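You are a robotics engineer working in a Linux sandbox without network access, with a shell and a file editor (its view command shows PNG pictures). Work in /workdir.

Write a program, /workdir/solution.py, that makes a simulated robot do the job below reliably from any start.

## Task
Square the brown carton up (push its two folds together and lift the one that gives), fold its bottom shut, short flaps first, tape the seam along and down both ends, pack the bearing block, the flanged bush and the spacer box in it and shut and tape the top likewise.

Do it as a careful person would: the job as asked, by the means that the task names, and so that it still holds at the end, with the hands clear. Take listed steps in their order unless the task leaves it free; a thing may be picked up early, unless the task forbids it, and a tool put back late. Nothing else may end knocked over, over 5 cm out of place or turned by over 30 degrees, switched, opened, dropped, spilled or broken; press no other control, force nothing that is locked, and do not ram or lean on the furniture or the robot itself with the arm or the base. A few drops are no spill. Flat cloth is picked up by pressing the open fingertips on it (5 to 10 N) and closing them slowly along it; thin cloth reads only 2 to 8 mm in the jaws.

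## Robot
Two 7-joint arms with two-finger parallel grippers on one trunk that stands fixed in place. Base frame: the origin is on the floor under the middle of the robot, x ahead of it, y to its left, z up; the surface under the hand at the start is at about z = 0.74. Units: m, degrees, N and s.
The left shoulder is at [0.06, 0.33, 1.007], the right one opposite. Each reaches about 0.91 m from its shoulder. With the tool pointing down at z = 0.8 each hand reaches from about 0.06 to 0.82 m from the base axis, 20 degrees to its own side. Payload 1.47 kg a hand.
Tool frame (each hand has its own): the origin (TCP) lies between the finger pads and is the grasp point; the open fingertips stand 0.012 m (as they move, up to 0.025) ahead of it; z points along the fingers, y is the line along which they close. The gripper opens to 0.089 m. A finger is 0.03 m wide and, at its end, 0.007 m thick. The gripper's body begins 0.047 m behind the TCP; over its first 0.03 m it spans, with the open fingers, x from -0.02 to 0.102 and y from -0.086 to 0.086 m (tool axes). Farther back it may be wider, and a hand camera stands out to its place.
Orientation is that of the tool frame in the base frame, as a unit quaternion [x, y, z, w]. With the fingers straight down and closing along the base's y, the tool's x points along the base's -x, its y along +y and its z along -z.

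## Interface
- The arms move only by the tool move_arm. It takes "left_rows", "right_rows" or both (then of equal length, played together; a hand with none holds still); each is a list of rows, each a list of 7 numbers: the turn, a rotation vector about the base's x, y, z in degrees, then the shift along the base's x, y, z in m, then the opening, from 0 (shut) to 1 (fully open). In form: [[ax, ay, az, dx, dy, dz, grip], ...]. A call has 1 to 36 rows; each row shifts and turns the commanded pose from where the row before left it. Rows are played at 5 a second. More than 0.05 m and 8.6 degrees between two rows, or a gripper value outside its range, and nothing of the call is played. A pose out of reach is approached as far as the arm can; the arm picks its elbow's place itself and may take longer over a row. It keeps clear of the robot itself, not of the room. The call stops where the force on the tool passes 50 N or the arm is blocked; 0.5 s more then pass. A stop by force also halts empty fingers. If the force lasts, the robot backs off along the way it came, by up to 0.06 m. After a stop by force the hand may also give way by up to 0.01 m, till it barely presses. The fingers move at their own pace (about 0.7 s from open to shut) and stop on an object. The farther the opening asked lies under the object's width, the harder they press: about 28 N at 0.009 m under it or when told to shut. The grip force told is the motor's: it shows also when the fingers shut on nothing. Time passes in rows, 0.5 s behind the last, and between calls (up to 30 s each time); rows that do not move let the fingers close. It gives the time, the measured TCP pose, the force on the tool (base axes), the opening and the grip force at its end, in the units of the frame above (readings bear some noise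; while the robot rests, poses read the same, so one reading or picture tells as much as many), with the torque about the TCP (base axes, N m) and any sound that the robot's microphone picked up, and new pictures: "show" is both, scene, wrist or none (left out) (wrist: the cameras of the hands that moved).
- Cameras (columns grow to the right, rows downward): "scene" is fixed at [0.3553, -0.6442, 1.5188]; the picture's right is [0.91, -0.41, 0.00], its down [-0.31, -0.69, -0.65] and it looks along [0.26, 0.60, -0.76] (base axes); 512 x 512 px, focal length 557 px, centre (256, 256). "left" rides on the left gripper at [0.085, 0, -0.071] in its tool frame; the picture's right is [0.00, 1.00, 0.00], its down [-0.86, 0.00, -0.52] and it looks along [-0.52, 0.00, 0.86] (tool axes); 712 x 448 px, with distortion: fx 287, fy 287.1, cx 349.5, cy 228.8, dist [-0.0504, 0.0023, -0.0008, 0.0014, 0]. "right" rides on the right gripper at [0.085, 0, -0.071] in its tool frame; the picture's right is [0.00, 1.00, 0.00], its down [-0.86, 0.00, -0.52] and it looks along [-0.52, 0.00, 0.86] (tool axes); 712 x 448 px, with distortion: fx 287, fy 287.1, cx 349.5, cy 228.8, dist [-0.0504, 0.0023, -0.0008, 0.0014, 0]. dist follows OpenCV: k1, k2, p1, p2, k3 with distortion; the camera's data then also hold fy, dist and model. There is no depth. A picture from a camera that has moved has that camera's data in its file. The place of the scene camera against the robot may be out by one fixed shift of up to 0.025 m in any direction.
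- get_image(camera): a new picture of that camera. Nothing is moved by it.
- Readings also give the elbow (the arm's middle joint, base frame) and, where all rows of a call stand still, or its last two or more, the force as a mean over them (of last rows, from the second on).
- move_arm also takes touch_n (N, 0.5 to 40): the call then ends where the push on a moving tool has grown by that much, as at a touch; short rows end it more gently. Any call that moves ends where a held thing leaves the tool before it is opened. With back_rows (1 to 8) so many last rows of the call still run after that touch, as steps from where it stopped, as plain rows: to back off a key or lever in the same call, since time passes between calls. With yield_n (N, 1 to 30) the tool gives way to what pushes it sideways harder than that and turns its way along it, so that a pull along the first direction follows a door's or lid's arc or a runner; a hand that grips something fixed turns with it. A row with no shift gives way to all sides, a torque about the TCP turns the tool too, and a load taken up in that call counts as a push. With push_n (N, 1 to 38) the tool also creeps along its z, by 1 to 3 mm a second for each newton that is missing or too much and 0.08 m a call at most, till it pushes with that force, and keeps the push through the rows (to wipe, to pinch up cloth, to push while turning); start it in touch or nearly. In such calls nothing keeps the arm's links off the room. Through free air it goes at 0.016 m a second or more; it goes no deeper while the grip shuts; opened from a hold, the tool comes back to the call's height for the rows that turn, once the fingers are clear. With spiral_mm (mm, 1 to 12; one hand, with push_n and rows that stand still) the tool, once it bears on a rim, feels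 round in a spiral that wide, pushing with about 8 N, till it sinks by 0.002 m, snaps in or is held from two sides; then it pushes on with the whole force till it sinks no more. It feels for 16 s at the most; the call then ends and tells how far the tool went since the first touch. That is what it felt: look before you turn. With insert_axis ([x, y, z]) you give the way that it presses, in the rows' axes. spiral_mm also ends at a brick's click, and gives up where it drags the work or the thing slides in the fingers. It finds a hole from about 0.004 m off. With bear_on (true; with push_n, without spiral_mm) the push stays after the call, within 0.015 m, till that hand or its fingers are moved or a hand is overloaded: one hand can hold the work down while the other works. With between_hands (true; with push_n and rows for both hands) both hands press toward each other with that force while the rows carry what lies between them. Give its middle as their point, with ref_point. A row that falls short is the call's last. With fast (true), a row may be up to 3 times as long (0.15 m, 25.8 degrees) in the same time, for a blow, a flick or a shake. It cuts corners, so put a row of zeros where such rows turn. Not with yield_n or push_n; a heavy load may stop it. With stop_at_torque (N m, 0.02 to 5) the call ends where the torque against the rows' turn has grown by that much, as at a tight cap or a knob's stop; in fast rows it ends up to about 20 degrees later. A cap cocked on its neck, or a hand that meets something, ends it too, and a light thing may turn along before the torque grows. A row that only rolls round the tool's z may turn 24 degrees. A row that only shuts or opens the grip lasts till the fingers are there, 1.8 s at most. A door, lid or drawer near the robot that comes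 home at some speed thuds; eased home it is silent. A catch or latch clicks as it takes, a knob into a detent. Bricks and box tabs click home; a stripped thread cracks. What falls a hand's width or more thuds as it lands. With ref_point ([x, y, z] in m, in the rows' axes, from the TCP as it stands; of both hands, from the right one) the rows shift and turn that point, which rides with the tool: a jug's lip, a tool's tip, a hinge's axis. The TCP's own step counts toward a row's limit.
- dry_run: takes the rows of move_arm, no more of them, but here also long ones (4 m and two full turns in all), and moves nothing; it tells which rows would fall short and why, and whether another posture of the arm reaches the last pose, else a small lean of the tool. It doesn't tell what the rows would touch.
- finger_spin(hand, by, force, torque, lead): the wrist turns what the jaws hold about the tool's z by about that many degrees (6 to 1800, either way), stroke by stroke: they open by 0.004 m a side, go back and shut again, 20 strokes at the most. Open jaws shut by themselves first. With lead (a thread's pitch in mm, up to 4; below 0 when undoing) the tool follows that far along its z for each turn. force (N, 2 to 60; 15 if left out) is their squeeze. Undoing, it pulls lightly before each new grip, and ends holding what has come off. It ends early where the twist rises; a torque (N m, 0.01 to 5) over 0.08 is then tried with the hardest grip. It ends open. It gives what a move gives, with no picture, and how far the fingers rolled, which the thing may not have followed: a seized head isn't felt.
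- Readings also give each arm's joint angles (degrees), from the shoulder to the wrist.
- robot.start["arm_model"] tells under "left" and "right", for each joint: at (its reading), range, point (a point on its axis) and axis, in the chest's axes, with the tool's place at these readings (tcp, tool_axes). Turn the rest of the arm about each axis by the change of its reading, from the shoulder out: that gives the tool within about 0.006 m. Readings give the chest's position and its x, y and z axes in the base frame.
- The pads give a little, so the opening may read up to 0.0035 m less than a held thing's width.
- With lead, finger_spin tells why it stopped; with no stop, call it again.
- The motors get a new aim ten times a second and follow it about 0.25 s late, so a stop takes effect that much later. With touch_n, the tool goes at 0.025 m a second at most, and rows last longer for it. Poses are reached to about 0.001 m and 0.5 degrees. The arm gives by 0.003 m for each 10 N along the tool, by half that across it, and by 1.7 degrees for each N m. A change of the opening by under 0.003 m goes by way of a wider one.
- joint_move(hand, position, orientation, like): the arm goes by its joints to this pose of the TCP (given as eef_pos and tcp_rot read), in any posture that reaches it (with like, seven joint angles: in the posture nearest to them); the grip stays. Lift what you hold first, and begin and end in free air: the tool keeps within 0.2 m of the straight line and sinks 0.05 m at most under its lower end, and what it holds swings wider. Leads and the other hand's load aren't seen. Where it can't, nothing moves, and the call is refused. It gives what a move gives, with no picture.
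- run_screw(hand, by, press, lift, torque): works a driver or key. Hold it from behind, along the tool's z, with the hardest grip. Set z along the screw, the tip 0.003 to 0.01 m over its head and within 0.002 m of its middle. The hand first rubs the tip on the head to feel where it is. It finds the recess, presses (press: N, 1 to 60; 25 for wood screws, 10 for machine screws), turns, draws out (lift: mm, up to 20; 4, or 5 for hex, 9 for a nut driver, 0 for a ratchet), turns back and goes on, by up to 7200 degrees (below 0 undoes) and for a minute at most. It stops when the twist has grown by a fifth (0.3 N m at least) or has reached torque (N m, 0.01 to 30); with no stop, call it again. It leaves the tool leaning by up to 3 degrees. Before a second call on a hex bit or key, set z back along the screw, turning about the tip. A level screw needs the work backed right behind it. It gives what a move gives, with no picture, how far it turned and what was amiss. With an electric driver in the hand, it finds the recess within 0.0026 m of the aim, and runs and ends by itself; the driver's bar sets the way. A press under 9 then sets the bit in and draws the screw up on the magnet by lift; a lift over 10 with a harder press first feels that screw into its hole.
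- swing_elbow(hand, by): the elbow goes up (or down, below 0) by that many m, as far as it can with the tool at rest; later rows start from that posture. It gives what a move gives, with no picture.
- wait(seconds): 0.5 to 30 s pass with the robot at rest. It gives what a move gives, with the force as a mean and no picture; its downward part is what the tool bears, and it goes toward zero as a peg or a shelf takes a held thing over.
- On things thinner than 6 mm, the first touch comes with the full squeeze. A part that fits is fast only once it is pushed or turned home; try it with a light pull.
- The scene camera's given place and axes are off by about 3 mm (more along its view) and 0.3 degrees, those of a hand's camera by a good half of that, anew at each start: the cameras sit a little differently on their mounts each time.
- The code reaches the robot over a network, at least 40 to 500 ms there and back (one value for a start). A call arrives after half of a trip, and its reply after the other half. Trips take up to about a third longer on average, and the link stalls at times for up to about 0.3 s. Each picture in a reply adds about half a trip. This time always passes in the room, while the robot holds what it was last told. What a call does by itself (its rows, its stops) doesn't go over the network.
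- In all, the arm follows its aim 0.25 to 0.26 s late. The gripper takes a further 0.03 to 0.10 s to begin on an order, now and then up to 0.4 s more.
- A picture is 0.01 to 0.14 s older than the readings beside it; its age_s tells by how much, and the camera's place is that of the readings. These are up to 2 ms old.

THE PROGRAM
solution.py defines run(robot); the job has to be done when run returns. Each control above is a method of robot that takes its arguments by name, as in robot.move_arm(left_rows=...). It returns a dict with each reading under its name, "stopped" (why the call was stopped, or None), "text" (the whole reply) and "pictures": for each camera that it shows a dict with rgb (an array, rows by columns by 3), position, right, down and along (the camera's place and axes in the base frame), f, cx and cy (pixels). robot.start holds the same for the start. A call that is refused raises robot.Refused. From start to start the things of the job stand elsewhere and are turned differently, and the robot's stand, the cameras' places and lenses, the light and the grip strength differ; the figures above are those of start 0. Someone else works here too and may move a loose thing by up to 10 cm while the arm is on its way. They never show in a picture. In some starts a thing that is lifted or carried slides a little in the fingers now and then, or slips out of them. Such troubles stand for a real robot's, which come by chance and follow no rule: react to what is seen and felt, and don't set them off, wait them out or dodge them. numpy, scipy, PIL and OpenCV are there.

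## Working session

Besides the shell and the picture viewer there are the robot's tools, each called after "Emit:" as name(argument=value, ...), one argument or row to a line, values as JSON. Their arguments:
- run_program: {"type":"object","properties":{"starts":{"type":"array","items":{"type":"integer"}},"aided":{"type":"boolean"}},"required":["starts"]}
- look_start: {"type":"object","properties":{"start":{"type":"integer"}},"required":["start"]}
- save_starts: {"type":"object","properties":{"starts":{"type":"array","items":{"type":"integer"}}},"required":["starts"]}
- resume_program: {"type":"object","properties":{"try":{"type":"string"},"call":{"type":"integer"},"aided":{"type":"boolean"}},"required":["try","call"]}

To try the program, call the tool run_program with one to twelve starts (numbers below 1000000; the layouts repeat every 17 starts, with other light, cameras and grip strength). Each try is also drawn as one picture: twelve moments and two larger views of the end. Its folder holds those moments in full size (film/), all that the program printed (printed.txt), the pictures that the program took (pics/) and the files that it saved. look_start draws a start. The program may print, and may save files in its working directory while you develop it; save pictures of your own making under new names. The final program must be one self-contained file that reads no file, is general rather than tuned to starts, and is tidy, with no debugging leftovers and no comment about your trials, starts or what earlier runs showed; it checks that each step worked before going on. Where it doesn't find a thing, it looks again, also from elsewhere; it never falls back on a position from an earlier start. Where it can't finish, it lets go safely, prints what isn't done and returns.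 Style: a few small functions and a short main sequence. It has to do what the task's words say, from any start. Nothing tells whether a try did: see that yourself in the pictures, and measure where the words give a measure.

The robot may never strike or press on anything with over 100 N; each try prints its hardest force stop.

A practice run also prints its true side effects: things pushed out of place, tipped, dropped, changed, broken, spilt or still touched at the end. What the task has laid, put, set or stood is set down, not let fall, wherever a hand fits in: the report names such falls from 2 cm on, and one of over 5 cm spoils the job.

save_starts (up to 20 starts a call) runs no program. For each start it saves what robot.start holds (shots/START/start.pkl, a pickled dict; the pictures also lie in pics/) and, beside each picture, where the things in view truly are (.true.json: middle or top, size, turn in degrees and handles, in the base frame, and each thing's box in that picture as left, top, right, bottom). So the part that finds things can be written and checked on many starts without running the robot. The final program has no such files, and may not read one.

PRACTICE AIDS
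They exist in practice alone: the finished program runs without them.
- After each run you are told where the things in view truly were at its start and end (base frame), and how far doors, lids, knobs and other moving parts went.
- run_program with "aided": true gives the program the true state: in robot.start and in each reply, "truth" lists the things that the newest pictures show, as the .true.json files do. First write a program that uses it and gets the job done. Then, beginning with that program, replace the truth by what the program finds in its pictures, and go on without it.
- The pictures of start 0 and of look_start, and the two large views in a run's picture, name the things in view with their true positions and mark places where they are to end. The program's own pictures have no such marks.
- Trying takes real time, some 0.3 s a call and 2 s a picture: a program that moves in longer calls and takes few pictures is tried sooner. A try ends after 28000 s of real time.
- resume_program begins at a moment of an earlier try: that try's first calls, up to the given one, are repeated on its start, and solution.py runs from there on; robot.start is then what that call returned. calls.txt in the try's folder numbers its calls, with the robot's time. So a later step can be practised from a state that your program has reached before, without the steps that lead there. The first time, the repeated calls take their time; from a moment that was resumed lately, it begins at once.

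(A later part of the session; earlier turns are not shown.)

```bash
        job.arms.unwind(hand, *rest[hand])


def see_carton(job, shape, expected):
    withdraw(job)
    found = find_carton(job.arms.look(*SIDE), shape, expected)
    need(found is not None, f"the carton is not to be seen {shape}")
    job.carton = found
    return found


def pick(job, hand, name, grasp, height):
    """Grips a thing where a last look from just above finds it; grasp(place) gives tool pose and width."""
    arms = job.arms
    for _ in range(6):
        before = job.seen[name]
        hover = above(grasp(before)[0], height)
        arms.go(hand, above(hover, max(0, arms.goal[hand][2, 3] - hover[2, 3]) / 2), hover, grip=1)
        job.seen[name] = find(arms.look(hand), name)
        if job.seen[name] is None:
            search(job, hand, name)
        elif apart(job.seen[name], before) < 0.02:
            tool, width = grasp(job.seen[name])
            arms.go(hand, above(tool, 0.04), grip=min(1, (width + 0.024) / 0.089))
            arms.go(hand, tool, touch_n=6)
            if not arms.reply["stopped"]:
                opening = arms.grip[hand]
                arms.go(hand, grip=0)
                if abs(arms.width(hand) - width) < 0.005:
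                    arms.carrying = True
                    return tool
                arms.go(hand, grip=opening)
            arms.go(hand, above(tool, height))
    raise Trouble(f"the {name} could not be gripped")


def set_down(arms, hand, tool):
    """Lowers what the hand carries till it stands, and lets go of it."""
    arms.go(hand, above(tool, 0.012), speed=0.12)
    arms.go(hand, above(tool, -0.006), speed=0.012, touch_n=3)
    arms.carrying = False
    arms.go(hand, grip=min(1, (arms.width(hand) + 0.011) / 0.089))


def part_grasp(name, place, leans, quarters):
    """The easiest tool pose that grips a part, and the part's width there."""
    for lean in leans:
        grips = [(place @ turn(90 * quarter) @ shift(z=0.019 + 0.012 * abs(sin(lean)))
                  @ aim([sin(lean), 0, -cos(lean)], X) @ shift(z=-0.014), PARTS[name][0][1 - quarter % 2])
                 for quarter in quarters]
        grips = [grip for grip in grips if in_reach("left", grip[0]) and in_reach("left", above(grip[0], 0.1))]
        if grips:
            return min(grips, key=lambda grip: (grip[1], abs(wrist(grip[0])[3] + 15)))
    raise Trouble(f"the {name} is out of reach")


def park(job, name):
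    """Sets a part down on a free spot to the left of the work place."""
    arms = job.arms
    tool = pick(job, "left", name, lambda place: part_grasp(name, place, (0, 15, 30, 45), range(4)), 0.1)
    spots = [job.work @ shift(x, y) for x in np.arange(-0.08, 0.1, 0.02) for y in (0.36, 0.42, 0.48)]
    spot = min(spots, key=lambda spot: apart(spot, job.seen[name]) + sum(
        20 * max(0, 0.11 - apart(spot, job.seen[other])) for other in PARTS if other != name))
    carry = pose(spot[:3, 3] - job.seen[name][:3, 3])
    arms.go("left", above(tool, 0.038), above(carry @ tool, 0.038))
    set_down(arms, "left", carry @ tool)
    arms.go("left", above(carry @ tool, 0.1))
    job.seen[name] = carry @ job.seen[name]


def make_room(job):
    for name in sorted(PARTS, key=lambda name: -job.seen[name][1, 3]):
        x, y, _ = step(job.work, job.seen[name])[3:]
        if y < 0.32 or x > 0.1:
            park(job, name)


# ---------------------------------------------------------------- erecting and turning the carton

def drag_flat(job):
    """Slides the flat carton to the work place under the open fingers."""
    arms = job.arms
    flat = see_carton(job, "flat", job.carton)
    press = shift(0, -0.085, 0.0205) @ aim(-UP, X)
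    arms.go("right", above(flat @ press, 0.1), above(flat @ press, 0.012))
    arms.go("right", flat @ press, speed=0.03)
    arms.go("right", *[between(flat, job.work, share) @ press for share in np.linspace(0, 1, 12)], speed=0.06)
    arms.go("right", above(job.work @ press, 0.05))


def at_fold(side, y, z, lean):
    return fingertips(y, z, side * lean, -side, 0.6)


def squaring(side, angle):
    """The left hand bars the lower fold; the right one leads the other along its arc."""
    if side < 0:
        return at_fold(side, 0.002 - LENGTH - 0.148 * cos(angle), BOARD + 0.148 * sin(angle), np.interp(angle, [10, 90], [16, 0]))
    lean = np.interp(angle, [20, 50, 110], [6, 18, 66])
    z = 0.03 * sin(lean) + np.interp(angle, [20, 40, 110], [-0.001, 0.001, 0.004])
    return at_fold(side, LENGTH + (BOARD * (1 - cos(angle)) - max(0, z - 0.007) * cos(angle)) / sin(angle), z, lean)


def locking(angle, off=0.0):
    """The left fingertips on the short bottom flap of the lying carton."""
    radius = np.interp(angle, [0, 90], [0.062, 0.047])
    return (shift(-SHORT_WALL, LENGTH, 0.08) @ turn(angle) @ shift(-radius, BOARD + off + 0.005)
            @ turn(np.interp(angle, [0, 90], [5, 30]) - angle) @ aim([0, -sin(66), -cos(66)], -Y) @ shift(z=-0.0245))


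def square_up(job):
    arms, work = job.arms, job.work
    flat = see_carton(job, "flat", work)

    def beside(side, gap, height=0.0):
        y, z, lean = (LENGTH, 0.0015, 6) if side > 0 else (-0.245, 0.0075, 16)
        return at_fold(side, y + side * gap, z + height, lean)

    arms.both(lambda side, height: flat @ beside(side, 0.015, height), [0.1, 0.01], grip=0.6)
    arms.both(lambda side, gap: flat @ beside(side, gap), [0.015, 0], speed=0.03)
    arms.both(lambda side, share: between(flat, work, share) @ beside(side, 0), np.linspace(0, 1, 10), speed=0.05)
    arms.go("right", *[work @ at_fold(-1, y, z, 16) for y, z in ((-0.24, 0.014), (-0.235, 0.018), (-0.23, 0.02))], speed=0.015)
    arms.go("right", work @ squaring(-1, 15), speed=0.05)
    arms.both(lambda side, angle: work @ squaring(side, angle), [*range(15, 109, 3), *range(105, 89, -3)])
    arms.go("right", work @ shift(0, -0.003, -0.006) @ squaring(-1, 90), speed=0.03, settle=True)
    need(arms.force("right")[2] > 6, "the carton did not rise")
    arms.go("left", shift(0, 0.03, 0.03) @ arms.goal["left"], work @ locking(0, 0.02), grip=0)
    arms.go("left", *[work @ locking(angle) for angle in range(0, 93, 4)], speed=0.05)
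    arms.go("left", *[work @ locking(angle, 0.005) for angle in range(80, 0, -15)], work @ locking(0, 0.06))
    arms.go("right", shift(0, -0.01, 0.02) @ arms.goal["right"], speed=0.03)
    see_carton(job, "lying", work @ shift(0, -0.004, WIDTH + BOARD))


def quarter_turn(arms, start, end, half):
    """Clamps the carton between the hands, half from its middle each, and rolls it about their line."""
    def clamp(side, roll, gap):
        return turn(roll, Y) @ fingertips(side * (half + gap), 0, side * 55, -side, 0.6)

    def carried(side, share):
        return above(between(start, end, share), 0.025 + 0.035 * sin(180 * share)) @ clamp(side, 90 * share - 45, -0.0015)

    arms.both(lambda side, height: above(start, height) @ clamp(side, -45, 0.025 + height / 2), [0.1, 0], grip=0.6)
    arms.both(lambda side, gap: start @ clamp(side, -45, gap), [-0.0015], speed=0.03, settle=True)
    need((arms.force("left") - arms.force("right")) @ start[:3, 1] > 6, "the hands did not get hold of the carton")
    arms.both(carried, np.linspace(0, 1, 19), speed=0.1)
    arms.both(lambda side, gap: end @ clamp(side, 45, gap), [-0.0015, -0.0015, 0.012], speed=0.03)
    arms.both(lambda side, height: above(end, height) @ clamp(side, 45, 0.04 + height / 2), [0, 0.1])


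def stand_bottom_up(job):
    end = above(job.work, LONG_WALL + FLAP)
    quarter_turn(job.arms, job.carton, end, LENGTH)
    see_carton(job, "open", end)


def turn_over(job):
    on_end, upright = above(job.work, LENGTH + BOARD) @ turn(-25), above(job.work, LID) @ turn(-25)
    quarter_turn(job.arms, job.carton @ turn(-90), on_end, WIDTH)
    quarter_turn(job.arms, see_carton(job, "on end", on_end), upright, WIDTH)
    see_carton(job, "open", upright @ turn(90))
    swivel(job, 0, "open")


def swivel(job, yaw, shape):
    """Slides the standing carton round to this heading on the work place, by a long flap."""
    arms, start = job.arms, job.carton
    end = above(job.work, start[2, 3] - TABLE) @ turn(yaw)
    pinch = shift(-WIDTH - BOARD / 2, 0, LONG_WALL + 0.065) @ aim(-UP, -Y)
    arms.go("right", above(start @ pinch, 0.07), grip=0.4)
    arms.go("right", start @ pinch, speed=0.1)
    arms.go("right", grip=0)
    arms.go("right", *[between(start, end, share) @ pinch for share in np.linspace(0, 1, 18)])
    arms.go("right", grip=0.3)
    arms.go("right", above(end @ pinch, 0.07))
    see_carton(job, shape, end)


# ---------------------------------------------------------------- folding the flaps

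def hinge(carton, yaw):
    """A flap's hinge, y pointing outward: yaw 0 and 180 are the short flaps, 90 and -90 the long ones."""
    return carton @ turn(yaw) @ (shift(0, WIDTH, LONG_WALL) if yaw % 180 else shift(0, LENGTH, SHORT_WALL))


def folding(angle, lean=25, lift=None):
    """Shut fingertips on the free edge of a flap that is folded in by angle, from its hinge."""
    slope = min(angle, 90 - lean) if angle >= 90 - lean else 90 - lean
    slope = max(angle, 90 - lean)
    lift = np.interp(angle, [30, 60], [-0.004, 0]) if lift is None else lift
    return fingertips(BOARD * cos(angle) - FLAP * sin(angle) + 0.015 * sin(slope),
                      BOARD * sin(angle) + FLAP * cos(angle) - 0.015 * cos(slope) + lift, lean, 1, 0)


def crease(arms, hand, flap, start=0):
    """Folds a flap flat and lets it spring back."""
    if not start:
        arms.go(hand, flap @ folding(0, lift=0.05), flap @ folding(0, lift=0.008), grip=0)
    arms.go(hand, *[flap @ folding(angle) for angle in range(start, 96, 5)], speed=0.05)
    arms.go(hand, *[flap @ folding(angle, lift=0) for angle in (85, 70, 55, 40)], flap @ folding(10, lift=0.05))


def fold_short_flaps(job):
    for hand, yaw in ("left", 0), ("right", 180):
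        crease(job.arms, hand, hinge(job.carton, yaw))
        job.arms.go(hand, shift(0, 0.1 * SIDE[hand], 0.03) @ job.arms.goal[hand])
    swivel(job, np.interp(job.work[0, 3], [0.48, 0.56], [58, 68]), "half shut")


def fold_long_flaps(job):
    """The open left hand holds both short flaps down till the first long flap lies over them."""
    arms, carton = job.arms, job.carton
    first = hinge(carton, 90)

    def straddle(y, z, rock=0):
        return carton @ shift(0.025, y, z) @ turn(-rock, X) @ aim(-UP, X) @ shift(z=-0.0126)

    def leaning(angle):
        return first @ folding(angle, np.interp(angle, [0, 50, 90], [30, 50, 25]))

    arms.go("left", straddle(0, 0.17), straddle(0.012, 0.135, 20), grip=1)
    arms.go("left", straddle(0.012, 0.092, 20), straddle(-0.005, 0.092, 20), straddle(-0.005, 0.072), straddle(0, 0.0485), speed=0.06)
    arms.go("right", first @ folding(0, 30, 0.05), first @ folding(0, 30, 0.008), grip=0)
    arms.go("right", *map(leaning, range(0, 51, 5)), speed=0.05)
    arms.go("left", straddle(0, 0.16), pose(0.1 * carton[:3, 0]) @ straddle(0, 0.18))
    arms.go("right", *map(leaning, range(55, 91, 5)))
    crease(arms, "right", first, start=95)
    arms.go("right", first @ shift(y=0.1) @ folding(0, lift=0.06))
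    crease(arms, "left", hinge(carton, -90))
    see_carton(job, "folded", carton)


# ---------------------------------------------------------------- taping

# The tool on the gun's handle. The gun's frame has its origin in the roller, x along the handle.
GUN_GRIP = shift(-0.195, 0.0315, 0.004) @ aim([sin(30), 0, -cos(30)], X)
CORNER = 0.02


def on_seam(way):
    """The roller's middle, the carton's normal and the gun's tilt, this far along the tape's way."""
    slope = np.sign(way) * np.interp(abs(way), [LENGTH, LENGTH + CORNER], [0, 90])
    normal = np.array([0, sin(slope), cos(slope)])
    edge = [0, np.clip(way, -LENGTH, LENGTH), LONG_WALL - max(0, abs(way) - LENGTH - CORNER)]
    return edge + 0.0155 * normal, normal, np.interp(way, [0, LENGTH], [0, 52])


class Roller:
    """Runs the held gun's roller over the carton with an even push."""

    def __init__(self, arms, carton):
        self.arms, self.carton, self.way, self.offset = arms, carton, -0.172, np.zeros(3)
        arms.go("right", self.tool([0, -0.135, 0.12], 0), self.tool([0, -0.125, 0], 0), settle=True)
        self.weight = arms.force("right")

    def tool(self, middle, tilt):
        return self.carton @ pose(middle) @ aim(-X, [0, -sin(tilt), -cos(tilt)]) @ GUN_GRIP

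    @staticmethod
    def push(way):
        return np.interp(way, [-LENGTH - CORNER, -LENGTH, 0, LENGTH, LENGTH + CORNER], [5.4, 9, 9, 7, 5.6])

    def pressing(self, way, tilt=None):
        """The tool pose that gives the wanted push, seeing that the arm and the grip yield."""
        middle, normal, usual = on_seam(way)
        tilt = usual if tilt is None else tilt
        force = self.push(way) * normal - np.cross(normal, X)
        lever = middle - (inv(self.carton) @ self.tool(middle, tilt))[:3, 3]
        return self.tool(middle + self.offset - 0.00045 * force - 0.043 * np.cross(np.cross(lever, force), lever), tilt)

    def roll(self, *stations):
        """Rolls on from station to station, setting the push right at each. Tells how often the tape ripped off."""
        ripped = self.arms.heard.count("rip")
        for way in stations:
            _, normal, tilt = on_seam(way)
            give = 0.00045 + 0.0017 * (normal @ [0, cos(tilt), -sin(tilt)]) ** 2
            for _ in range(8):
                ways = np.linspace(self.way, way, int((way - self.way) / 0.004) + 1)
                self.arms.go("right", *map(self.pressing, ways), speed=0.04, settle=True)
                self.way = way
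                excess = (self.arms.force("right") - self.weight) @ self.carton[:3, :3] @ normal - self.push(way)
                self.offset += 0.8 * give * excess * normal
                if abs(excess) < 0.2 * self.push(way) - 0.4:
                    break
            else:
                raise Trouble("the roller does not bear on the carton")
        return self.arms.heard.count("rip") - ripped

    def cut(self):
        """Tips the blade into the tape and takes the gun away."""
        snapped = self.arms.heard.count("snap")
        for tilt in range(44, 29, -4):
            self.arms.go("right", self.pressing(self.way, tilt), speed=0.04)
            if self.arms.heard.count("snap") > snapped:
                break
        self.arms.go("right", self.tool([0, 0.135, 0], tilt), self.tool([0, 0.14, 0.1], tilt), speed=0.08)
        return self.arms.heard.count("snap") > snapped


def bear_down(arms, tool, push):
    """Lowers the left hand from this pose till it pushes down with about that force."""
    for _ in range(5):
        arms.go("left", tool, speed=0.04, settle=True)
        missing = push - arms.force("left")[2]
        if abs(missing) < 2.5:
            return
        tool = above(tool, -np.clip(0.0006 * missing, -0.004, 0.004))
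    raise Trouble("the flaps do not lie where they should")


def tape(job):
    arms, carton = job.arms, job.carton

    def ahead(height, grip):
        return carton @ fingertips(0.08, LID + height, 30, 1, grip)

    def beside(height, off=0.0):
        return carton @ shift(y=-0.02) @ turn(-90) @ fingertips(0.072 + off, LID + height, 35, 1, 0.8)

    arms.go("left", ahead(0.12, 1), ahead(0.06, 1), grip=1)
    arms.go("left", ahead(0, 1), speed=0.06)
    arms.go("left", ahead(-0.006, 0.5), speed=0.03, grip=0.5)
    bear_down(arms, ahead(-0.011, 0.5), 17)
    stored = pick(job, "right", "tape gun", lambda gun: (gun @ GUN_GRIP, 0.022), 0.12)
    arms.go("right", above(stored, 0.3))
    roller = Roller(arms, carton)
    laid = [roller.roll(-0.172, -0.155, -0.138, -0.12), roller.roll(-0.11, -0.1, -0.075, -0.05, -0.025, 0)]
    arms.go("left", ahead(0.02, 0.5), speed=0.04)
    arms.go("left", pose(0.1 * carton[:3, 0]) @ ahead(0.03, 0.8), beside(0.03, 0.03), beside(0.01), grip=0.8)
    bear_down(arms, beside(-0.01), 14)
    laid[1] += roller.roll(0, 0.025, 0.05, 0.075, 0.1, 0.11)
    laid.append(roller.roll(0.12, 0.138, 0.155, 0.175))
    cut = roller.cut()
    print("laid", laid, cut)
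    arms.go("right", above(stored, 0.3))
    set_down(arms, "right", stored)
    arms.move({"left": [beside(0.08)], "right": [above(stored, 0.15)]})
    see_carton(job, "shut", carton)


# ---------------------------------------------------------------- packing

def pack_part(job, name):
    arms = job.arms
    _, along, camera, lean = PARTS[name]
    tool = pick(job, "left", name, lambda place: part_grasp(name, place, [lean], (0, 2)), 0.1)
    slot = job.carton @ shift(0, along, 0.006 - LID) @ turn(90 * camera)
    inside = part_grasp(name, slot, [lean], [0])[0]
    arms.go("left", above(tool, 0.04), pose(tool[:3, 3] + 0.21 * UP, inside[:3, :3]), above(inside, 0.2))
    set_down(arms, "left", inside)
    arms.go("left", above(inside, 0.2), shift(y=0.25) @ above(inside, 0.2))


def pack(job):
    for name in PARTS:
        pack_part(job, name)
    see_carton(job, "open", job.carton)


STEPS = [("find the things", survey),
         ("make room", make_room),
         ("bring the carton to the work place", drag_flat),
         ("square the carton up", square_up),
         ("stand it bottom up", stand_bottom_up),
         ("fold the short bottom flaps", fold_short_flaps),
         ("fold the long bottom flaps", fold_long_flaps),
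         ("tape the bottom", tape),
         ("turn the carton over", turn_over),
         ("pack the parts", pack),
         ("fold the short top flaps", fold_short_flaps),
         ("fold the long top flaps", fold_long_flaps),
         ("tape the top", tape)]


def run(robot):
    job = Job(robot)
    for index, (_, do) in enumerate(STEPS):
        try:
            do(job)
        except (Trouble, robot.Refused) as trouble:
            print(f"Stopped: {trouble}. Not done:", "; ".join(name for name, _ in STEPS[index:]))
            return
E
sed -i '/slope = min(angle, 90 - lean) if/d' d_job.py
cat > z_dev.py <<'E'


# ================================================================ DEV
import pickle, sys, base64, traceback, time as _time
np.set_printoptions(precision=4, suppress=True, linewidth=200)
FL = ["left bottom flap", "right bottom flap", "front bottom flap", "back bottom flap", "left top flap", "right top flap", "front top flap", "back top flap"]
LIM = np.array([[-175, 175], [-116, 118], [-175, 175], [-3, 181], [-175, 175], [-95, 178], [-175, 175]])


class Spy:
    def __init__(s, robot):
        s.r, s.start, s.Refused, s.n, s.truth, s.t, s.looks, s.arms = robot, robot.start, robot.Refused, CFG.get("call", 0), {}, robot.start.get("time", 0), [], None
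        s.log = open("log.txt", "w")

    def where(s):
        fs = [f for f in traceback.extract_stack() if f.name not in ("move", "play", "go", "both", "call", "where", "look", "unwind", "<lambda>", "<listcomp>")]
        return "/".join(f"{f.name}:{f.lineno}" for f in fs[-2:] if f.name != "run")

    def __getattr__(s, name):
        def call(**kw):
            s.n += 1
            r = getattr(s.r, name)(**kw)
            s.t = r.get("time") or s.t
            t = r.get("truth")
            for x in ((t["things"] if isinstance(t, dict) else t) if t else []):
                s.truth[x["name"]] = dict(x, t=s.t, n=s.n)
            line = f"{s.n} t={s.t:.0f} {name[:5]} {s.where()}"
            flag = ""
            if "left_eef_pos" in r:
                for h in SIDE:
                    if h + "_rows" in kw or kw.get("hand") == h or norm(r[h + "_force"]) > 3:
                        T = pose(r[h + "_eef_pos"], Rotation.from_quat(r[h + "_tcp_rot"]).as_matrix())
                        e = step(s.arms.goal[h], T) * (name == "move_arm")
                        F = np.array(r.get(h + "_mean force", r[h + "_force"]))
                        q = np.array(r[h + "_joint angles"])
                        line += f" |{h[0]} p={np.round(T[:3, 3], 3).tolist()} e={np.round(e[3:] * 1000).astype(int).tolist()},{norm(e[:3]):.0f} F={F.round(1).tolist()} w={r[h + '_width'] * 1000:.1f} J={np.round(q).astype(int).tolist()}".replace(", ", ",")
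                        if norm(e[3:]) > 0.005 + 0.001 * norm(F) and not r["stopped"] or norm(e[:3]) > 5: flag += " ERR"
                        if np.minimum(q - LIM[:, 0], LIM[:, 1] - q).min() < 6: flag += " LIM"
                        if norm(F) > 28: flag += " FORCE"
                hd = r["text"].partition("heard: ")[2].partition("\n")[0]
                if hd: line += " heard " + hd
                if hd.replace("rip", "").replace("snap", "").strip(", "): flag += " SOUND"
                if r["stopped"]:
                    line += " STOP " + r["stopped"][11:70]
                    if "as was asked" not in r["stopped"] and ("left the tool" not in r["stopped"] or s.arms.carrying): flag += " STOP"
            s.log.write(line + flag + "\n"); s.log.flush()
            if flag: _print("!" + flag, line)
            return r
        return call

    def fresh(s):
        return {k: x for k, x in s.truth.items() if x["n"] >= s.n - 1}

    def state(s):
        T = s.fresh()
        g = lambda n: f"{T['brown carton ' + n]['now']:.0f}" if "brown carton " + n in T else "?"
        return " ".join(["walls", g("left wall"), g("right wall"), g("back wall"), "bot"] + [g(n) for n in FL[:4]] + ["top"] + [g(n) for n in FL[4:]])


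_print = print
def print(*a):
    _print(*a)
    SPY.log.write(" ".join(map(str, a)) + "\n"); SPY.log.flush()


def true_carton(T, shape, guess):
    if shape == "flat":
        if "brown carton" in T:
            c = T["brown carton"]
            return shift(*c["centre"][:2], TABLE) @ turn(c["yaw"] + 90), 0
        a, b = np.array(T["brown carton left bottom flap"]["pivot"]), np.array(T["brown carton back bottom flap"]["pivot"])
        ax = np.array(T["brown carton left wall"]["axis"])
        return shift(*a[:2], TABLE) @ aim(UP, -ax) @ shift(0.047, -0.025), 0
    loc = {"brown carton": [0, 0, -0.07675], "brown carton back wall": [0, 0, 0.07675], "brown carton left wall": [0, 0.10175, 0], "brown carton right wall": [0, -0.10175, 0]}
    P, Q = [], []
    for n, x in T.items():
        if n in loc:
            P.append(loc[n]); Q.append(x["centre"])
        elif n.endswith("flap") and n.startswith("brown"):
            w, e = n.split()[2:4]
            s = 1 if e == "top" else -1
            P.append({"left": [s * .047, .1, 0], "right": [s * .047, -.1, 0], "front": [s * .0505, 0, -.075], "back": [s * .0505, 0, .075]}[w]); Q.append(x["pivot"])
    P, Q = np.array(P), np.array(Q)
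    R = Rotation.align_vectors(Q - Q.mean(0), P - P.mean(0))[0].as_matrix()
    c = Q.mean(0) - R @ P.mean(0)
    axes = np.c_[R, -R].T
    return shift(c[0], c[1], guess[2, 3]) @ aim(UP, axes[np.argmax(axes @ guess[:3, 0])]), (round(c[2] - guess[2, 3], 4), round(np.degrees(np.arccos(min(1, axes[:, 2].max()))), 1))


def true_thing(T, name):
    x = T.get("red tape gun" if name == "tape gun" else name)
    if x is None: return None
    if name == "tape gun": return pose(x["centre"]) @ turn(x["yaw"]) @ shift(0.140, -0.0485)
    return shift(*x["centre"][:2], TABLE) @ turn(0 if "bush" in name else x["yaw"])


def fmt(T):
    return "None" if T is None else f"({T[0, 3]:.3f},{T[1, 3]:.3f},{heading(T):.1f})"


def dif(A, B, sym=360):
    if A is None or B is None: return "n/a"
    D = inv(A) @ B
    return f"[{D[0, 3] * 1000:.1f},{D[1, 3] * 1000:.1f},{(heading(D) + sym / 2) % sym - sym / 2:.1f}]"


_find, _find_carton = find, find_carton
def find(pictures, name, *a):
    v = _find(pictures, name, *a)
    t = true_thing(SPY.fresh(), name)
    SPY.looks.append(dict(kind=name, n=SPY.n, k=len(pictures), truth=SPY.fresh(), args=a, got=v))
    (print if CFG.get("loud") or v is None and "things" not in CFG["truth"] else lambda *a: SPY.log.write(" ".join(a) + "\n"))("  see", str(SPY.n), name, "true", fmt(t), "vis", fmt(v), dif(t, v, 180))
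    return (t if t is not None else v) if "things" in CFG["truth"] else v


def find_carton(pictures, shape, guess, *a):
    t0 = _time.process_time()
    v = _find_carton(pictures, shape, guess, *a)
    try:
        t, extra = true_carton(SPY.fresh(), shape, guess)
    except Exception:
        t, extra = None, ""
    SPY.looks.append(dict(kind="carton", shape=shape, guess=guess, n=SPY.n, k=len(pictures), truth=SPY.fresh(), true=t, got=v))
    if t is not None:
        print(f"  {SPY.n} {shape}: off plan {dif(guess, t)} {extra} vis {dif(t, v)} {SPY.state()}".replace("np.float64", ""))
    else:
        print(f"  {SPY.n} {shape}: seen {fmt(v)} off plan {dif(guess, v)} cpu {_time.process_time() - t0:.1f}")
    return t if "carton" in CFG["truth"] else v


def run(robot):
    global SPY
    SPY = Spy(robot)
    if "state" in CFG:
        job, arms = Job.__new__(Job), Arms.__new__(Arms)
        job.__dict__, arms.__dict__ = pickle.loads(base64.b64decode(CFG["state"]))
        job.arms, arms.robot = arms, SPY
    else:
        job = Job(SPY)
    SPY.arms = job.arms
    states = {}
    try:
        for i in range(CFG.get("first", 0), min(len(STEPS), CFG.get("last", 99) + 1)):
            a = {k: v for k, v in job.arms.__dict__.items() if k != "robot"}
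            a["reply"] = {k: v for k, v in a["reply"].items() if k not in ("pictures", "truth")}
            states[i] = (SPY.n, pickle.dumps(({k: v for k, v in job.__dict__.items() if k != "arms"}, a)))
            print(f"S{i} {STEPS[i][0]} call {SPY.n} t={SPY.t:.0f}" + (f" work {fmt(job.work)}" if i == 1 else ""))
            STEPS[i][1](job)
        else:
            a = {k: v for k, v in job.arms.__dict__.items() if k != "robot"}
            a["reply"] = {k: v for k, v in a["reply"].items() if k not in ("pictures", "truth")}
            states[i + 1] = (SPY.n, pickle.dumps(({k: v for k, v in job.__dict__.items() if k != "arms"}, a)))
            print(f"DONE call {SPY.n} t={SPY.t:.0f}")
    except (Trouble, robot.Refused) as e:
        print("TROUBLE", SPY.n, repr(e)[:200], [f"{f.name}:{f.lineno}" for f in traceback.extract_tb(e.__traceback__)][1:5])
    except Exception:
        print(traceback.format_exc()[-900:])
    pickle.dump(states, open("states.pkl", "wb")); pickle.dump(SPY.looks, open("looks.pkl", "wb"))
E
cat > mk.py <<'E'
#!/usr/bin/env python3
"""mk.py [final] [truth=things,carton] [last=N] [from=RUN:STAGE] [loud=1] [extra=file]"""
import sys, pickle, base64, glob, subprocess
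args = dict(a.split('=') if '=' in a else (a, 1) for a in sys.argv[1:])
src = ''.join(open(f'/workdir/src/{f}.py').read() for f in ('a_geo', 'b_arms', 'c_see', 'd_job'))
open('/workdir/src/prog.py', 'w').write(src)
if 'final' not in args:
    cfg = dict(truth=args.get('truth', '').split(','), last=int(args.get('last', 99)), loud=int(args.get('loud', 0)))
    if 'from' in args:
        run, stage = args['from'].split(':')
        d = glob.glob(f'/workdir/runs/{run}*')[0]
        n, st = pickle.load(open(d + '/states.pkl', 'rb'))[int(stage)]
        cfg.update(first=int(stage), call=n, state=base64.b64encode(st).decode())
        print('resume', d.split('/')[-1], n)
    src += f'\n\nCFG = {cfg!r}\n' + open('/workdir/src/z_dev.py').read()
    if 'extra' in args: src += open(args['extra']).read()
open('/workdir/solution.py', 'w').write(src)
compile(src, 'solution.py', 'exec')
print(len(src.split('\n')), 'lines;', subprocess.getoutput('date'))
E
chmod +x mk.py; ./mk.py truth=things,carton last=4
python3 - <<'E'
import sys; sys.path[:0]=['/workdir/src','/workdir/dev']
import prog as P, lib as L, numpy as np, pickle
for a in (0,30,70,95): print(abs(P.folding(a)-L.folding(a)).max(), abs(P.folding(a,50)-L.folding(a,50)).max())
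print(abs(P.turn(-45,P.Y)@P.fingertips(-0.099,0,-55,1,0.6)-L.clamp(-1,-45,0.099)).max(), abs(P.GUN_GRIP-L.hold_gun()).max(), abs(P.aim(-P.X,[0,-P.sin(40),-P.cos(40)])-L.gun_pose([0,0,0],L.Y,40)).max())
T=P.locking(40); print(abs(P.from_wrist(P.wrist(T))-T).max(), T)
print(P.wrist(P.overview(1)), P.wrist(P.watching([.55,.27,1.19],[.51,0,.82])))
for n in range(17):
    S=pickle.load(open(f'/workdir/shots/{n}/start.pkl','rb')); print(n,np.round(P.find_room([P.tinted(S['pictures'][h]) for h in P.SIDE]),3),end='; ')
E
```

```text
844 lines; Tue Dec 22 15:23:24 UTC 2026
0.0 3.469446951953614e-18
0.0 0.0
0.0 0.0
0.0 0.0
0.0 0.0 0.0
3.3306690738754696e-16 [[ 0.1129 -0.9607  0.2535 -0.1011]
 [-0.3908 -0.2775 -0.8777  0.0924]
 [ 0.9135  0.     -0.4067  0.09  ]
 [ 0.      0.      0.      1.    ]]
[  0.     -38.5622   0.       0.       0.4778   0.2      1.0915] [-33.4436 -27.8433   0.       8.6579   0.505    0.2104   1.1083]
0 [0.367 0.761]; 1 [0.457 0.87 ]; 2 [0.368 0.766]; 3 [0.395 0.911]; 4 [0.357 0.785]; 5 [0.415 0.884]; 6 [0.457 0.928]; 7 [0.317 0.778]; 8 [0.411 0.817]; 9 [0.317 0.76 ]; 10 [0.314 0.719]; 11 [0.354 0.812]; 12 [0.411 0.805]; 13 [0.415 0.907]; 14 [0.317 0.796]; 15 [0.321 0.681]; 16 [0.41  0.878]; 
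```

```bash
cd /workdir/src; ./mk.py truth=things,carton
```

```text
844 lines; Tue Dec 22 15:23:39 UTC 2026
```

Emit:
run_program(
  starts=[9,16],
  aided=true,
)

```text
start 9: the program ran to its end; ended at 325 s after 156 calls; force stops 0; side effects: carton left bottom is still touched; tape gun is still touched; picture: runs/028_start9/film.png
truly, at the start (base frame, m): brown carton middle [0.578, -0.019, 0.742], turned -118.0 degrees; bearing block middle [0.649, 0.303, 0.753], turned -60.0 degrees; brown carton inside top [0.539, 0.002, 0.818], turned -118.0 degrees; flanged bush middle [0.397, 0.287, 0.755], turned -172.0 degrees; spacer box middle [0.624, 0.175, 0.755], turned -163.0 degrees; brown carton back bottom flap middle [0.43, -0.11, 0.751], turned to 0.0 degrees (shut 90.0, open 0.0); brown carton right bottom flap middle [0.421, -0.134, 0.744], turned to -0.0 degrees (shut 90.0, open 0.0); brown carton back wall middle [0.508, -0.151, 0.751], turned to 178.0 degrees (shut 90.0, open 0.0); brown carton front bottom flap middle [0.5, 0.023, 0.742], turned to 0.0 degrees (shut 90.0, open 0.0); brown carton left bottom flap middle [0.515, 0.043, 0.748], turned to 0.0 degrees (shut 90.0, open 0.0); brown carton back top flap middle [0.586, -0.193, 0.751], turned to 0.0 degrees (shut 90.0, open 0.0); brown carton left wall middle [0.59, 0.003, 0.748], turned to 2.0 degrees (shut 90.0, open 0.0); brown carton front top flap middle [0.657, -0.061, 0.742], turned to 0.0 degrees (shut 90.0, open 0.0); brown carton left top flap middle [0.665, -0.037, 0.748], turned to 0.0 degrees (shut 90.0, open 0.0); red tape gun middle [0.562, -0.359, 0.769], turned -3.0 degrees
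truly, at the end (base frame, m): brown carton middle [0.568, 0.005, 0.866], turned -19.0 degrees; bearing block middle [0.641, 0.4, 0.753], turned -60.0 degrees; brown carton inside top [0.593, 0.077, 0.911], turned -19.0 degrees; flanged bush middle [0.48, 0.401, 0.755], turned -171.0 degrees; brown carton left bottom flap middle [0.535, 0.095, 0.908], turned to 96.9 degrees (shut 90.0, open 0.0); brown carton left wall middle [0.499, 0.109, 0.866], turned to 87.4 degrees (shut 90.0, open 0.0); red tape gun middle [0.683, 0.042, 1.044], turned -157.0 degrees; brown carton front bottom flap middle [0.568, 0.004, 0.955], turned to -1.4 degrees (shut 90.0, open 0.0); brown carton back bottom flap middle [0.624, 0.149, 0.955], turned to -1.3 degrees (shut 90.0, open 0.0); brown carton back wall middle [0.623, 0.148, 0.866], turned to 92.6 degrees (shut 90.0, open 0.0); brown carton right bottom flap middle [0.659, 0.056, 0.898], turned to 112.8 degrees (shut 90.0, open 0.0); brown carton left top flap middle [0.499, 0.109, 0.781], turned to 0.4 degrees (shut 90.0, open 0.0); brown carton right wall middle [0.692, 0.044, 0.866], turned to 87.4 degrees (shut 90.0, open 0.0); brown carton back top flap middle [0.622, 0.143, 0.777], turned to 7.5 degrees (shut 90.0, open 0.0); brown carton front top flap middle [0.567, 0.001, 0.778], turned to -5.4 degrees (shut 90.0, open 0.0); brown carton right top flap middle [0.692, 0.044, 0.781], turned to 0.1 degrees (shut 90.0, open 0.0)
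truly, parts that move: brown carton back bottom flap turns from 90 (shut) to 0 (open) degrees: 0 at the start, -6.9 to 0 on the way, -1.3 at the end; brown carton right bottom flap turns from 90 (shut) to 0 (open) degrees: -0 at the start, -0 to 112.8 on the way, 112.8 at the end; brown carton back wall turns from 90 (shut) to 0 (open) degrees: 178 at the start, 68.5 to 178 on the way, 92.6 at the end; brown carton front bottom flap turns from 90 (shut) to 0 (open) degrees: 0 at the start, -4.9 to 6.1 on the way, -1.4 at the end; brown carton left bottom flap turns from 90 (shut) to 0 (open) degrees: 0 at the start, 0 to 96.9 on the way, 96.9 at the end; brown carton back top flap turns from 90 (shut) to 0 (open) degrees: 0 at the start, -0.5 to 19.8 on the way, 7.5 at the end; brown carton left wall turns from 90 (shut) to 0 (open) degrees: 2 at the start, 2 to 111.5 on the way, 87.4 at the end; brown carton front top flap turns from 90 (shut) to 0 (open) degrees: 0 at the start, -19.6 to 1.9 on the way, -5.4 at the end
S0 find the things call 0 t=0
  5 flat: off plan [18.0,-59.7,-28.0] 0 vis n/a walls 2 ? 178 bot 0 ? 0 0 top ? ? ? 0
S1 make room call 5 t=10 work (0.560,0.041,0.0)
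S2 bring the carton to the work place call 38 t=65
  44 flat: off plan [0.0,-0.0,0.0] 0 vis n/a walls 2 ? 178 bot 0 ? 0 0 top 0 ? 0 0
S3 square the carton up call 48 t=81
  54 flat: off plan [2.0,-3.7,-1.0] 0 vis n/a walls 2 ? 178 bot 0 ? 0 0 top 0 ? 0 0
  73 lying: off plan [2.0,3.0,-1.7] ((0.0004), (2.0)) vis n/a walls 84 84 96 bot 40 -0 -2 0 top 0 -0 1 0
S4 stand it bottom up call 73 t=136
  84 open: off plan [-1.6,2.3,-0.7] ((0.0008), (0.2)) vis n/a walls 85 85 95 bot 39 -0 -1 0 top 0 -0 1 ?
S5 fold the short bottom flaps call 84 t=167
  104 half shut: off plan [-1.0,-7.1,-2.0] ((0.0008), (0.2)) vis n/a walls 85 85 95 bot 45 46 -1 -1 top 0 ? 1 0
S6 fold the long bottom flaps call 104 t=211
  122 folded: off plan [45.6,-10.3,4.6] ((0.0008), (0.3)) vis n/a walls 84 84 96 bot 46 46 -2 -2 top 0 ? -3 5
S7 tape the bottom call 122 t=254
! ERR 146 t=307 move_ tape:627/roll:579 |l p=[0.521,0.101,0.941] e=[1,0,4],0 F=[0.0,0.6,8.0] w=43.6 J=[-51,-21,80,137,42,21,158] |r p=[0.716,0.025,1.124] e=[4,-3,10],2 F=[4.6,-1.5,2.7] w=22.4 J=[6,29,20,76,51,43,100]
! ERR 148 t=311 move_ tape:627/roll:579 |l p=[0.521,0.101,0.941] e=[1,1,4],0 F=[-0.9,0.7,8.3] w=43.6 J=[-51,-21,80,137,42,21,158] |r p=[0.695,0.031,1.126] e=[6,-5,12],4 F=[7.5,-1.7,4.7] w=25.4 J=[5,25,21,83,55,39,96]
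TROUBLE 156 Trouble('the roller does not bear on the carton') ['tape:627', 'roll:586']

start 16: the program ran to its end; ended at 254 s after 130 calls; force stops 0; side effects: carton left bottom is still touched; carton front bottom is still touched; picture: runs/028_start16/film.png
truly, at the start (base frame, m): brown carton middle [0.63, -0.145, 0.742], turned -90.0 degrees; bearing block middle [0.454, 0.109, 0.753], turned -87.0 degrees; brown carton inside top [0.585, -0.145, 0.818], turned -90.0 degrees; flanged bush middle [0.553, 0.025, 0.755], turned 26.0 degrees; spacer box middle [0.768, 0.0, 0.755], turned 84.0 degrees; brown carton back bottom flap middle [0.541, -0.295, 0.751], turned to 0.0 degrees (shut 90.0, open 0.0); brown carton front bottom flap middle [0.541, -0.145, 0.742], turned to 0.0 degrees (shut 90.0, open 0.0); brown carton left bottom flap middle [0.545, -0.12, 0.748], turned to 0.0 degrees (shut 90.0, open 0.0); brown carton right bottom flap middle [0.545, -0.32, 0.744], turned to -0.0 degrees (shut 90.0, open 0.0); brown carton back wall middle [0.63, -0.295, 0.751], turned to 178.0 degrees (shut 90.0, open 0.0); brown carton left wall middle [0.63, -0.12, 0.748], turned to 2.0 degrees (shut 90.0, open 0.0); brown carton right wall middle [0.63, -0.32, 0.744], turned to 2.0 degrees (shut 90.0, open 0.0)
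truly, at the end (base frame, m): brown carton middle [0.569, -0.029, 0.866], turned -15.0 degrees; bearing block middle [0.48, 0.36, 0.753], turned -87.0 degrees; brown carton inside top [0.589, 0.045, 0.911], turned -15.0 degrees; flanged bush middle [0.6, 0.36, 0.755], turned 25.0 degrees; brown carton left bottom flap middle [0.524, 0.061, 0.889], turned to 127.7 degrees (shut 90.0, open 0.0); brown carton left wall middle [0.495, 0.071, 0.866], turned to 86.8 degrees (shut 90.0, open 0.0); brown carton front bottom flap middle [0.569, -0.03, 0.955], turned to -1.4 degrees (shut 90.0, open 0.0); brown carton back bottom flap middle [0.618, 0.118, 0.954], turned to -1.4 degrees (shut 90.0, open 0.0); brown carton back wall middle [0.617, 0.116, 0.866], turned to 93.2 degrees (shut 90.0, open 0.0); brown carton left top flap middle [0.496, 0.07, 0.781], turned to 1.4 degrees (shut 90.0, open 0.0); brown carton right bottom flap middle [0.666, 0.025, 0.94], turned to 44.4 degrees (shut 90.0, open 0.0); brown carton front top flap middle [0.568, -0.033, 0.778], turned to -4.9 degrees (shut 90.0, open 0.0); brown carton back top flap middle [0.616, 0.11, 0.777], turned to 9.5 degrees (shut 90.0, open 0.0); brown carton right wall middle [0.691, 0.016, 0.866], turned to 86.8 degrees (shut 90.0, open 0.0); brown carton right top flap middle [0.691, 0.016, 0.781], turned to -0.1 degrees (shut 90.0, open 0.0)
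truly, parts that move: brown carton back bottom flap turns from 90 (shut) to 0 (open) degrees: 0 at the start, -6.7 to 0 on the way, -1.4 at the end; brown carton front bottom flap turns from 90 (shut) to 0 (open) degrees: 0 at the start, -5 to 5.9 on the way, -1.4 at the end; brown carton left bottom flap turns from 90 (shut) to 0 (open) degrees: 0 at the start, 0 to 127.7 on the way, 127.7 at the end; brown carton right bottom flap turns from 90 (shut) to 0 (open) degrees: -0 at the start, -0 to 90.5 on the way, 44.4 at the end; brown carton back wall turns from 90 (shut) to 0 (open) degrees: 178 at the start, 68 to 178 on the way, 93.2 at the end; brown carton left wall turns from 90 (shut) to 0 (open) degrees: 2 at the start, 2 to 112 on the way, 86.8 at the end; brown carton right wall turns from 90 (shut) to 0 (open) degrees: 2 at the start, 2 to 112 on the way, 86.8 at the end; brown carton back top flap turns from 90 (shut) to 0 (open) degrees: 0 at the start, -0.6 to 19.6 on the way, 9.5 at the end
S0 find the things call 0 t=0
  5 flat: off plan [70.0,-145.0,0.0] 0 vis n/a walls 2 2 178 bot 0 -0 0 0 top ? -0 ? 0
S1 make room call 5 t=9 work (0.560,0.000,0.0)
S2 bring the carton to the work place call 38 t=62
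  44 flat: off plan [0.0,0.0,0.0] 0 vis n/a walls 2 2 178 bot 0 -0 0 0 top 0 -0 0 0
S3 square the carton up call 48 t=79
  54 flat: off plan [10.0,-7.0,-3.0] 0 vis n/a walls 2 2 178 bot 0 -0 0 0 top 0 -0 0 0
! LIM 64 t=115 move_ square_up:430 |l p=[0.491,0.071,0.828] e=[-4,-1,-1],1 F=[-4.1,-0.8,2.2] w=0.0 J=[-35,24,54,140,126,36,-172] |r p=[0.562,-0.116,0.915] e=[2,0,7],1 F=[1.8,-1.0,9.4] w=54.0 J=[23,17,0,104,0,58,-66]
  72 lying: off plan [3.3,2.7,-1.7] ((0.0004), (1.9)) vis n/a walls 84 84 96 bot 37 -0 -1 0 top 0 -0 0 0
S4 stand it bottom up call 72 t=127
  83 open: off plan [-0.8,0.7,-0.9] ((0.0008), (0.0)) vis n/a walls 84 84 96 bot 37 -0 -1 0 top 0 -0 0 0
S5 fold the short bottom flaps call 83 t=157
  103 half shut: off plan [-1.1,-2.6,-1.9] ((0.0008), (0.0)) vis n/a walls 86 86 94 bot 46 44 -1 -2 top 0 -0 1 0
S6 fold the long bottom flaps call 103 t=198
  121 folded: off plan [42.6,-7.3,6.4] ((0.0008), (0.0)) vis n/a walls 84 84 96 bot 46 44 -3 -2 top 1 -0 -2 5
S7 tape the bottom call 121 t=238
TROUBLE 130 Trouble('the flaps do not lie where they should') ['tape:623', 'bear_down:608']
```

```bash
cd /workdir; cat > dev/lg.sh <<'E'
#!/bin/bash
# lg.sh RUN from to [nojoints]
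f=$(ls -d /workdir/runs/$1* | head -1)/log.txt
awk -v a=$2 -v b=$3 '$1+0>=a && $1+0<=b' $f | sed 's/ move_//' | if [ -n "$4" ]; then sed 's/ J=[^ ]*//g'; else cat; fi
E
chmod +x dev/lg.sh; dev/lg.sh 028_start16 55 116 1 | grep -v "withdraw\|get_i"; ls runs/028_start16 runs/028_start16/pics | head -30 | tr '\n' ' '
```

```text
55 t=89 square_up:421 |l p=[0.577,0.127,0.771] e=[0,2,-1],0 F=[-0.8,0.6,-0.3] w=52.8 |r p=[0.557,-0.287,0.775] e=[1,0,1],0 F=[-0.3,0.1,0.0] w=52.7
56 t=91 square_up:422 |l p=[0.576,0.113,0.764] e=[0,3,1],0 F=[-0.3,5.5,5.6] w=53.4 |r p=[0.557,-0.274,0.766] e=[1,-2,1],0 F=[0.0,-3.4,-0.6] w=52.9
57 t=94 square_up:423 |l p=[0.561,0.119,0.764] e=[1,2,1],1 F=[2.4,2.7,2.9] w=53.4 |r p=[0.561,-0.268,0.766] e=[1,-3,1],0 F=[-0.5,-5.1,2.3] w=52.9
58 t=96 square_up:424 |l p=[0.561,0.125,0.764] e=[1,8,1],1 F=[0.1,10.7,6.3] w=53.4 |r p=[0.561,-0.261,0.778] e=[1,-10,0],1 F=[1.1,-14.8,0.5] w=52.9
59 t=97 square_up:425 |l p=[0.56,0.121,0.764] e=[0,4,1],0 F=[0.0,6.2,4.4] w=53.4 |r p=[0.56,-0.263,0.799] e=[0,-2,-1],0 F=[-0.6,-2.9,0.2] w=52.9
60 t=104 square_up:426 |l p=[0.561,0.14,0.767] e=[1,1,0],0 F=[-0.5,1.2,-1.5] w=52.9 |r p=[0.561,-0.066,0.911] e=[1,1,5],0 F=[1.4,0.0,4.3] w=52.9
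61 t=106 square_up:426 |l p=[0.559,0.13,0.769] e=[-1,0,0],0 F=[1.0,0.7,-1.0] w=52.9 |r p=[0.56,-0.112,0.916] e=[0,1,2],0 F=[-1.2,-0.7,3.2] w=52.9
62 t=107 square_up:427 |r p=[0.56,-0.115,0.915] e=[0,1,7],0 F=[-2.2,-0.8,10.7] w=53.4
63 t=109 square_up:429 |l p=[0.447,0.15,0.83] e=[-2,0,1],0 F=[-0.1,-0.4,-0.8] w=0.0 |r p=[0.561,-0.114,0.915] e=[1,2,7],0 F=[-1.3,-0.5,10.2] w=54.0
64 t=115 square_up:430 |l p=[0.491,0.071,0.828] e=[-4,-1,-1],1 F=[-4.1,-0.8,2.2] w=0.0 |r p=[0.562,-0.116,0.915] e=[2,0,7],1 F=[1.8,-1.0,9.4] w=54.0 LIM
65 t=118 square_up:431 |l p=[0.447,0.192,0.83] e=[-2,1,0],0 F=[-0.1,-0.2,-0.4] w=0.0 |r p=[0.562,-0.115,0.915] e=[2,1,7],1 F=[2.0,-0.8,9.6] w=54.0
66 t=119 square_up:432 |r p=[0.56,-0.126,0.928] e=[0,0,0],0 F=[0.1,-0.3,-0.9] w=52.6
70 t=127 square_up:433/see_carton:308 |l p=[0.515,0.21,1.108] e=[0,0,0],0 F=[0.2,-0.2,0.1] w=88.8 |r p=[0.515,-0.21,1.108] e=[0,0,0],0 F=[-0.4,0.0,0.0] w=88.7
  72 lying: off plan [3.3,2.7,-1.7] ((0.0004), (1.9)) vis n/a walls 84 84 96 bot 37 -0 -1 0 top 0 -0 0 0
73 t=134 stand_bottom_up:454/quarter_turn:444 |l p=[0.568,0.152,0.818] e=[1,2,-1],0 F=[0.8,0.8,-0.4] w=52.8 |r p=[0.559,-0.151,0.821] e=[0,2,2],0 F=[0.5,0.6,-0.1] w=52.9
74 t=136 stand_bottom_up:454/quarter_turn:445 |l p=[0.569,0.13,0.819] e=[2,6,0],0 F=[-0.1,7.7,-0.4] w=53.2 |r p=[0.562,-0.131,0.821] e=[3,-4,2],1 F=[1.0,-7.7,1.6] w=53.3
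75 t=141 stand_bottom_up:454/quarter_turn:447 |l p=[0.562,0.13,0.892] e=[2,5,1],0 F=[-1.5,7.8,0.2] w=53.2 |r p=[0.563,-0.13,0.89] e=[3,-5,-1],0 F=[0.7,-7.6,-0.9] w=53.1
76 t=143 stand_bottom_up:454/quarter_turn:448 |l p=[0.56,0.139,0.866] e=[0,1,0],0 F=[-1.1,0.3,0.0] w=52.8 |r p=[0.56,-0.139,0.866] e=[0,0,0],0 F=[-0.6,-0.7,0.3] w=52.9
77 t=145 stand_bottom_up:454/quarter_turn:449 |l p=[0.559,0.218,0.965] e=[-1,2,-1],0 F=[1.0,-0.4,-0.5] w=52.8 |r p=[0.561,-0.216,0.967] e=[1,1,1],0 F=[-0.2,0.1,0.4] w=52.9
81 t=157 stand_bottom_up:455/see_carton:308 |l p=[0.515,0.21,1.109] e=[0,0,0],0 F=[0.2,-0.1,-0.3] w=88.8 |r p=[0.515,-0.21,1.108] e=[0,0,0],0 F=[-0.2,0.2,-0.1] w=88.8
  83 open: off plan [-0.8,0.7,-0.9] ((0.0008), (0.0)) vis n/a walls 84 84 96 bot 37 -0 -1 0 top 0 -0 0 0
84 t=161 fold_short_flaps:505/crease:498 |l p=[0.56,0.114,1.019] e=[-1,-1,1],0 F=[-0.6,-0.4,0.5] w=0.1
85 t=165 fold_short_flaps:505/crease:499 |l p=[0.56,0.036,0.941] e=[0,-1,2],0 F=[1.8,-0.2,1.9] w=0.1
86 t=167 fold_short_flaps:505/crease:500 |l p=[0.561,0.102,1.06] e=[0,0,1],0 F=[1.0,-0.4,0.2] w=0.1
87 t=168 fold_short_flaps:506 |l p=[0.559,0.2,1.089] e=[-2,-1,0],0 F=[-0.2,-0.6,0.3] w=0.1
88 t=172 fold_short_flaps:505/crease:498 |r p=[0.558,-0.113,1.017] e=[0,0,-1],0 F=[-0.2,0.7,0.0] w=0.2
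89 t=177 fold_short_flaps:505/crease:499 |r p=[0.56,-0.036,0.943] e=[2,0,3],0 F=[1.5,0.4,2.6] w=0.2
90 t=179 fold_short_flaps:505/crease:500 |r p=[0.557,-0.1,1.058] e=[0,0,-1],0 F=[0.1,0.3,0.2] w=0.2
91 t=180 fold_short_flaps:506 |r p=[0.557,-0.2,1.09] e=[-1,0,0],0 F=[0.2,0.6,0.1] w=0.2
92 t=183 fold_short_flaps:507/swivel:471 |r p=[0.484,0.0,1.051] e=[2,-2,0],0 F=[-0.3,-0.6,-0.3] w=35.9
93 t=184 fold_short_flaps:507/swivel:472 |r p=[0.483,0.001,0.98] e=[0,-1,-1],0 F=[0.5,-0.1,0.4] w=35.9
94 t=186 fold_short_flaps:507/swivel:473 |r p=[0.483,0.002,0.98] e=[0,0,-1],0 F=[-0.1,0.2,0.2] w=3.8
95 t=190 fold_short_flaps:507/swivel:474 |r p=[0.53,-0.071,0.98] e=[-1,0,-1],0 F=[0.2,0.0,0.5] w=3.8
96 t=191 fold_short_flaps:507/swivel:475 |r p=[0.53,-0.071,0.98] e=[-1,0,-1],0 F=[-0.1,-0.2,0.1] w=26.7
97 t=192 fold_short_flaps:507/swivel:476 |r p=[0.53,-0.072,1.051] e=[-1,0,0],0 F=[0.9,-1.1,-0.7] w=26.7
101 t=198 swivel:477/see_carton:308 |l p=[0.515,0.211,1.108] e=[0,0,0],0 F=[-0.0,0.2,0.2] w=88.8 |r p=[0.516,-0.21,1.108] e=[1,0,0],0 F=[-0.1,0.2,-0.1] w=89.0
  103 half shut: off plan [-1.1,-2.6,-1.9] ((0.0008), (0.0)) vis n/a walls 86 86 94 bot 46 44 -1 -2 top 0 -0 1 0
104 t=202 fold_long_flaps:521 |l p=[0.559,0.027,1.012] e=[1,0,0],0 F=[0.6,-0.2,-0.5] w=88.8
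105 t=205 fold_long_flaps:522 |l p=[0.574,0.02,0.933] e=[1,-1,6],1 F=[-3.8,2.9,10.5] w=88.8
106 t=209 fold_long_flaps:523 |l p=[0.574,0.02,0.932] e=[1,-1,5],1 F=[-3.2,1.4,8.7] w=88.8 |r p=[0.525,-0.084,1.019] e=[0,1,-1],0 F=[0.6,-1.0,0.3] w=0.0
107 t=212 fold_long_flaps:524 |l p=[0.573,0.022,0.928] e=[1,1,2],0 F=[-0.5,2.6,3.9] w=90.0 |r p=[0.551,-0.045,1.0] e=[5,-6,16],2 F=[-4.2,-10.7,22.6] w=0.0
108 t=215 fold_long_flaps:525 |l p=[0.611,0.111,1.059] e=[-1,-1,1],0 F=[0.3,0.4,-0.3] w=88.8
109 t=217 fold_long_flaps:526 |r p=[0.558,-0.013,0.948] e=[1,0,-1],0 F=[-1.0,0.3,-0.4] w=0.0
110 t=218 fold_long_flaps:527/crease:499 |r p=[0.558,-0.013,0.942] e=[1,0,-1],0 F=[0.7,1.0,0.2] w=0.0
111 t=220 fold_long_flaps:527/crease:500 |r p=[0.532,-0.071,1.062] e=[1,0,-1],0 F=[0.3,0.2,0.2] w=0.0
112 t=222 fold_long_flaps:528 |r p=[0.485,-0.174,1.071] e=[-1,1,-2],0 F=[-0.3,0.5,-0.3] w=0.0
113 t=224 fold_long_flaps:529/crease:498 |l p=[0.599,0.079,1.023] e=[1,0,1],0 F=[0.2,0.4,0.0] w=0.1
114 t=229 fold_long_flaps:529/crease:499 |l p=[0.567,0.01,0.944] e=[1,1,2],1 F=[-0.2,0.7,1.8] w=0.1
115 t=231 fold_long_flaps:529/crease:500 |l p=[0.593,0.069,1.062] e=[1,2,0],0 F=[0.1,-0.5,-0.6] w=0.1
runs/028_start16: calls.txt film film.png log.txt looks.pkl pics printed.txt solution.py states.pkl  runs/028_start16/pics: 000_left.json 000_left.png 000_right.json 000_right.png 000_scene.json 000_scene.png 005_left.json 005_left.png 006_right.json 006_right.png 010_left.json 010_left.png 024_left.json 024_left.png 038_left.json 038_left.png 055_left.json 055_left.png 
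```

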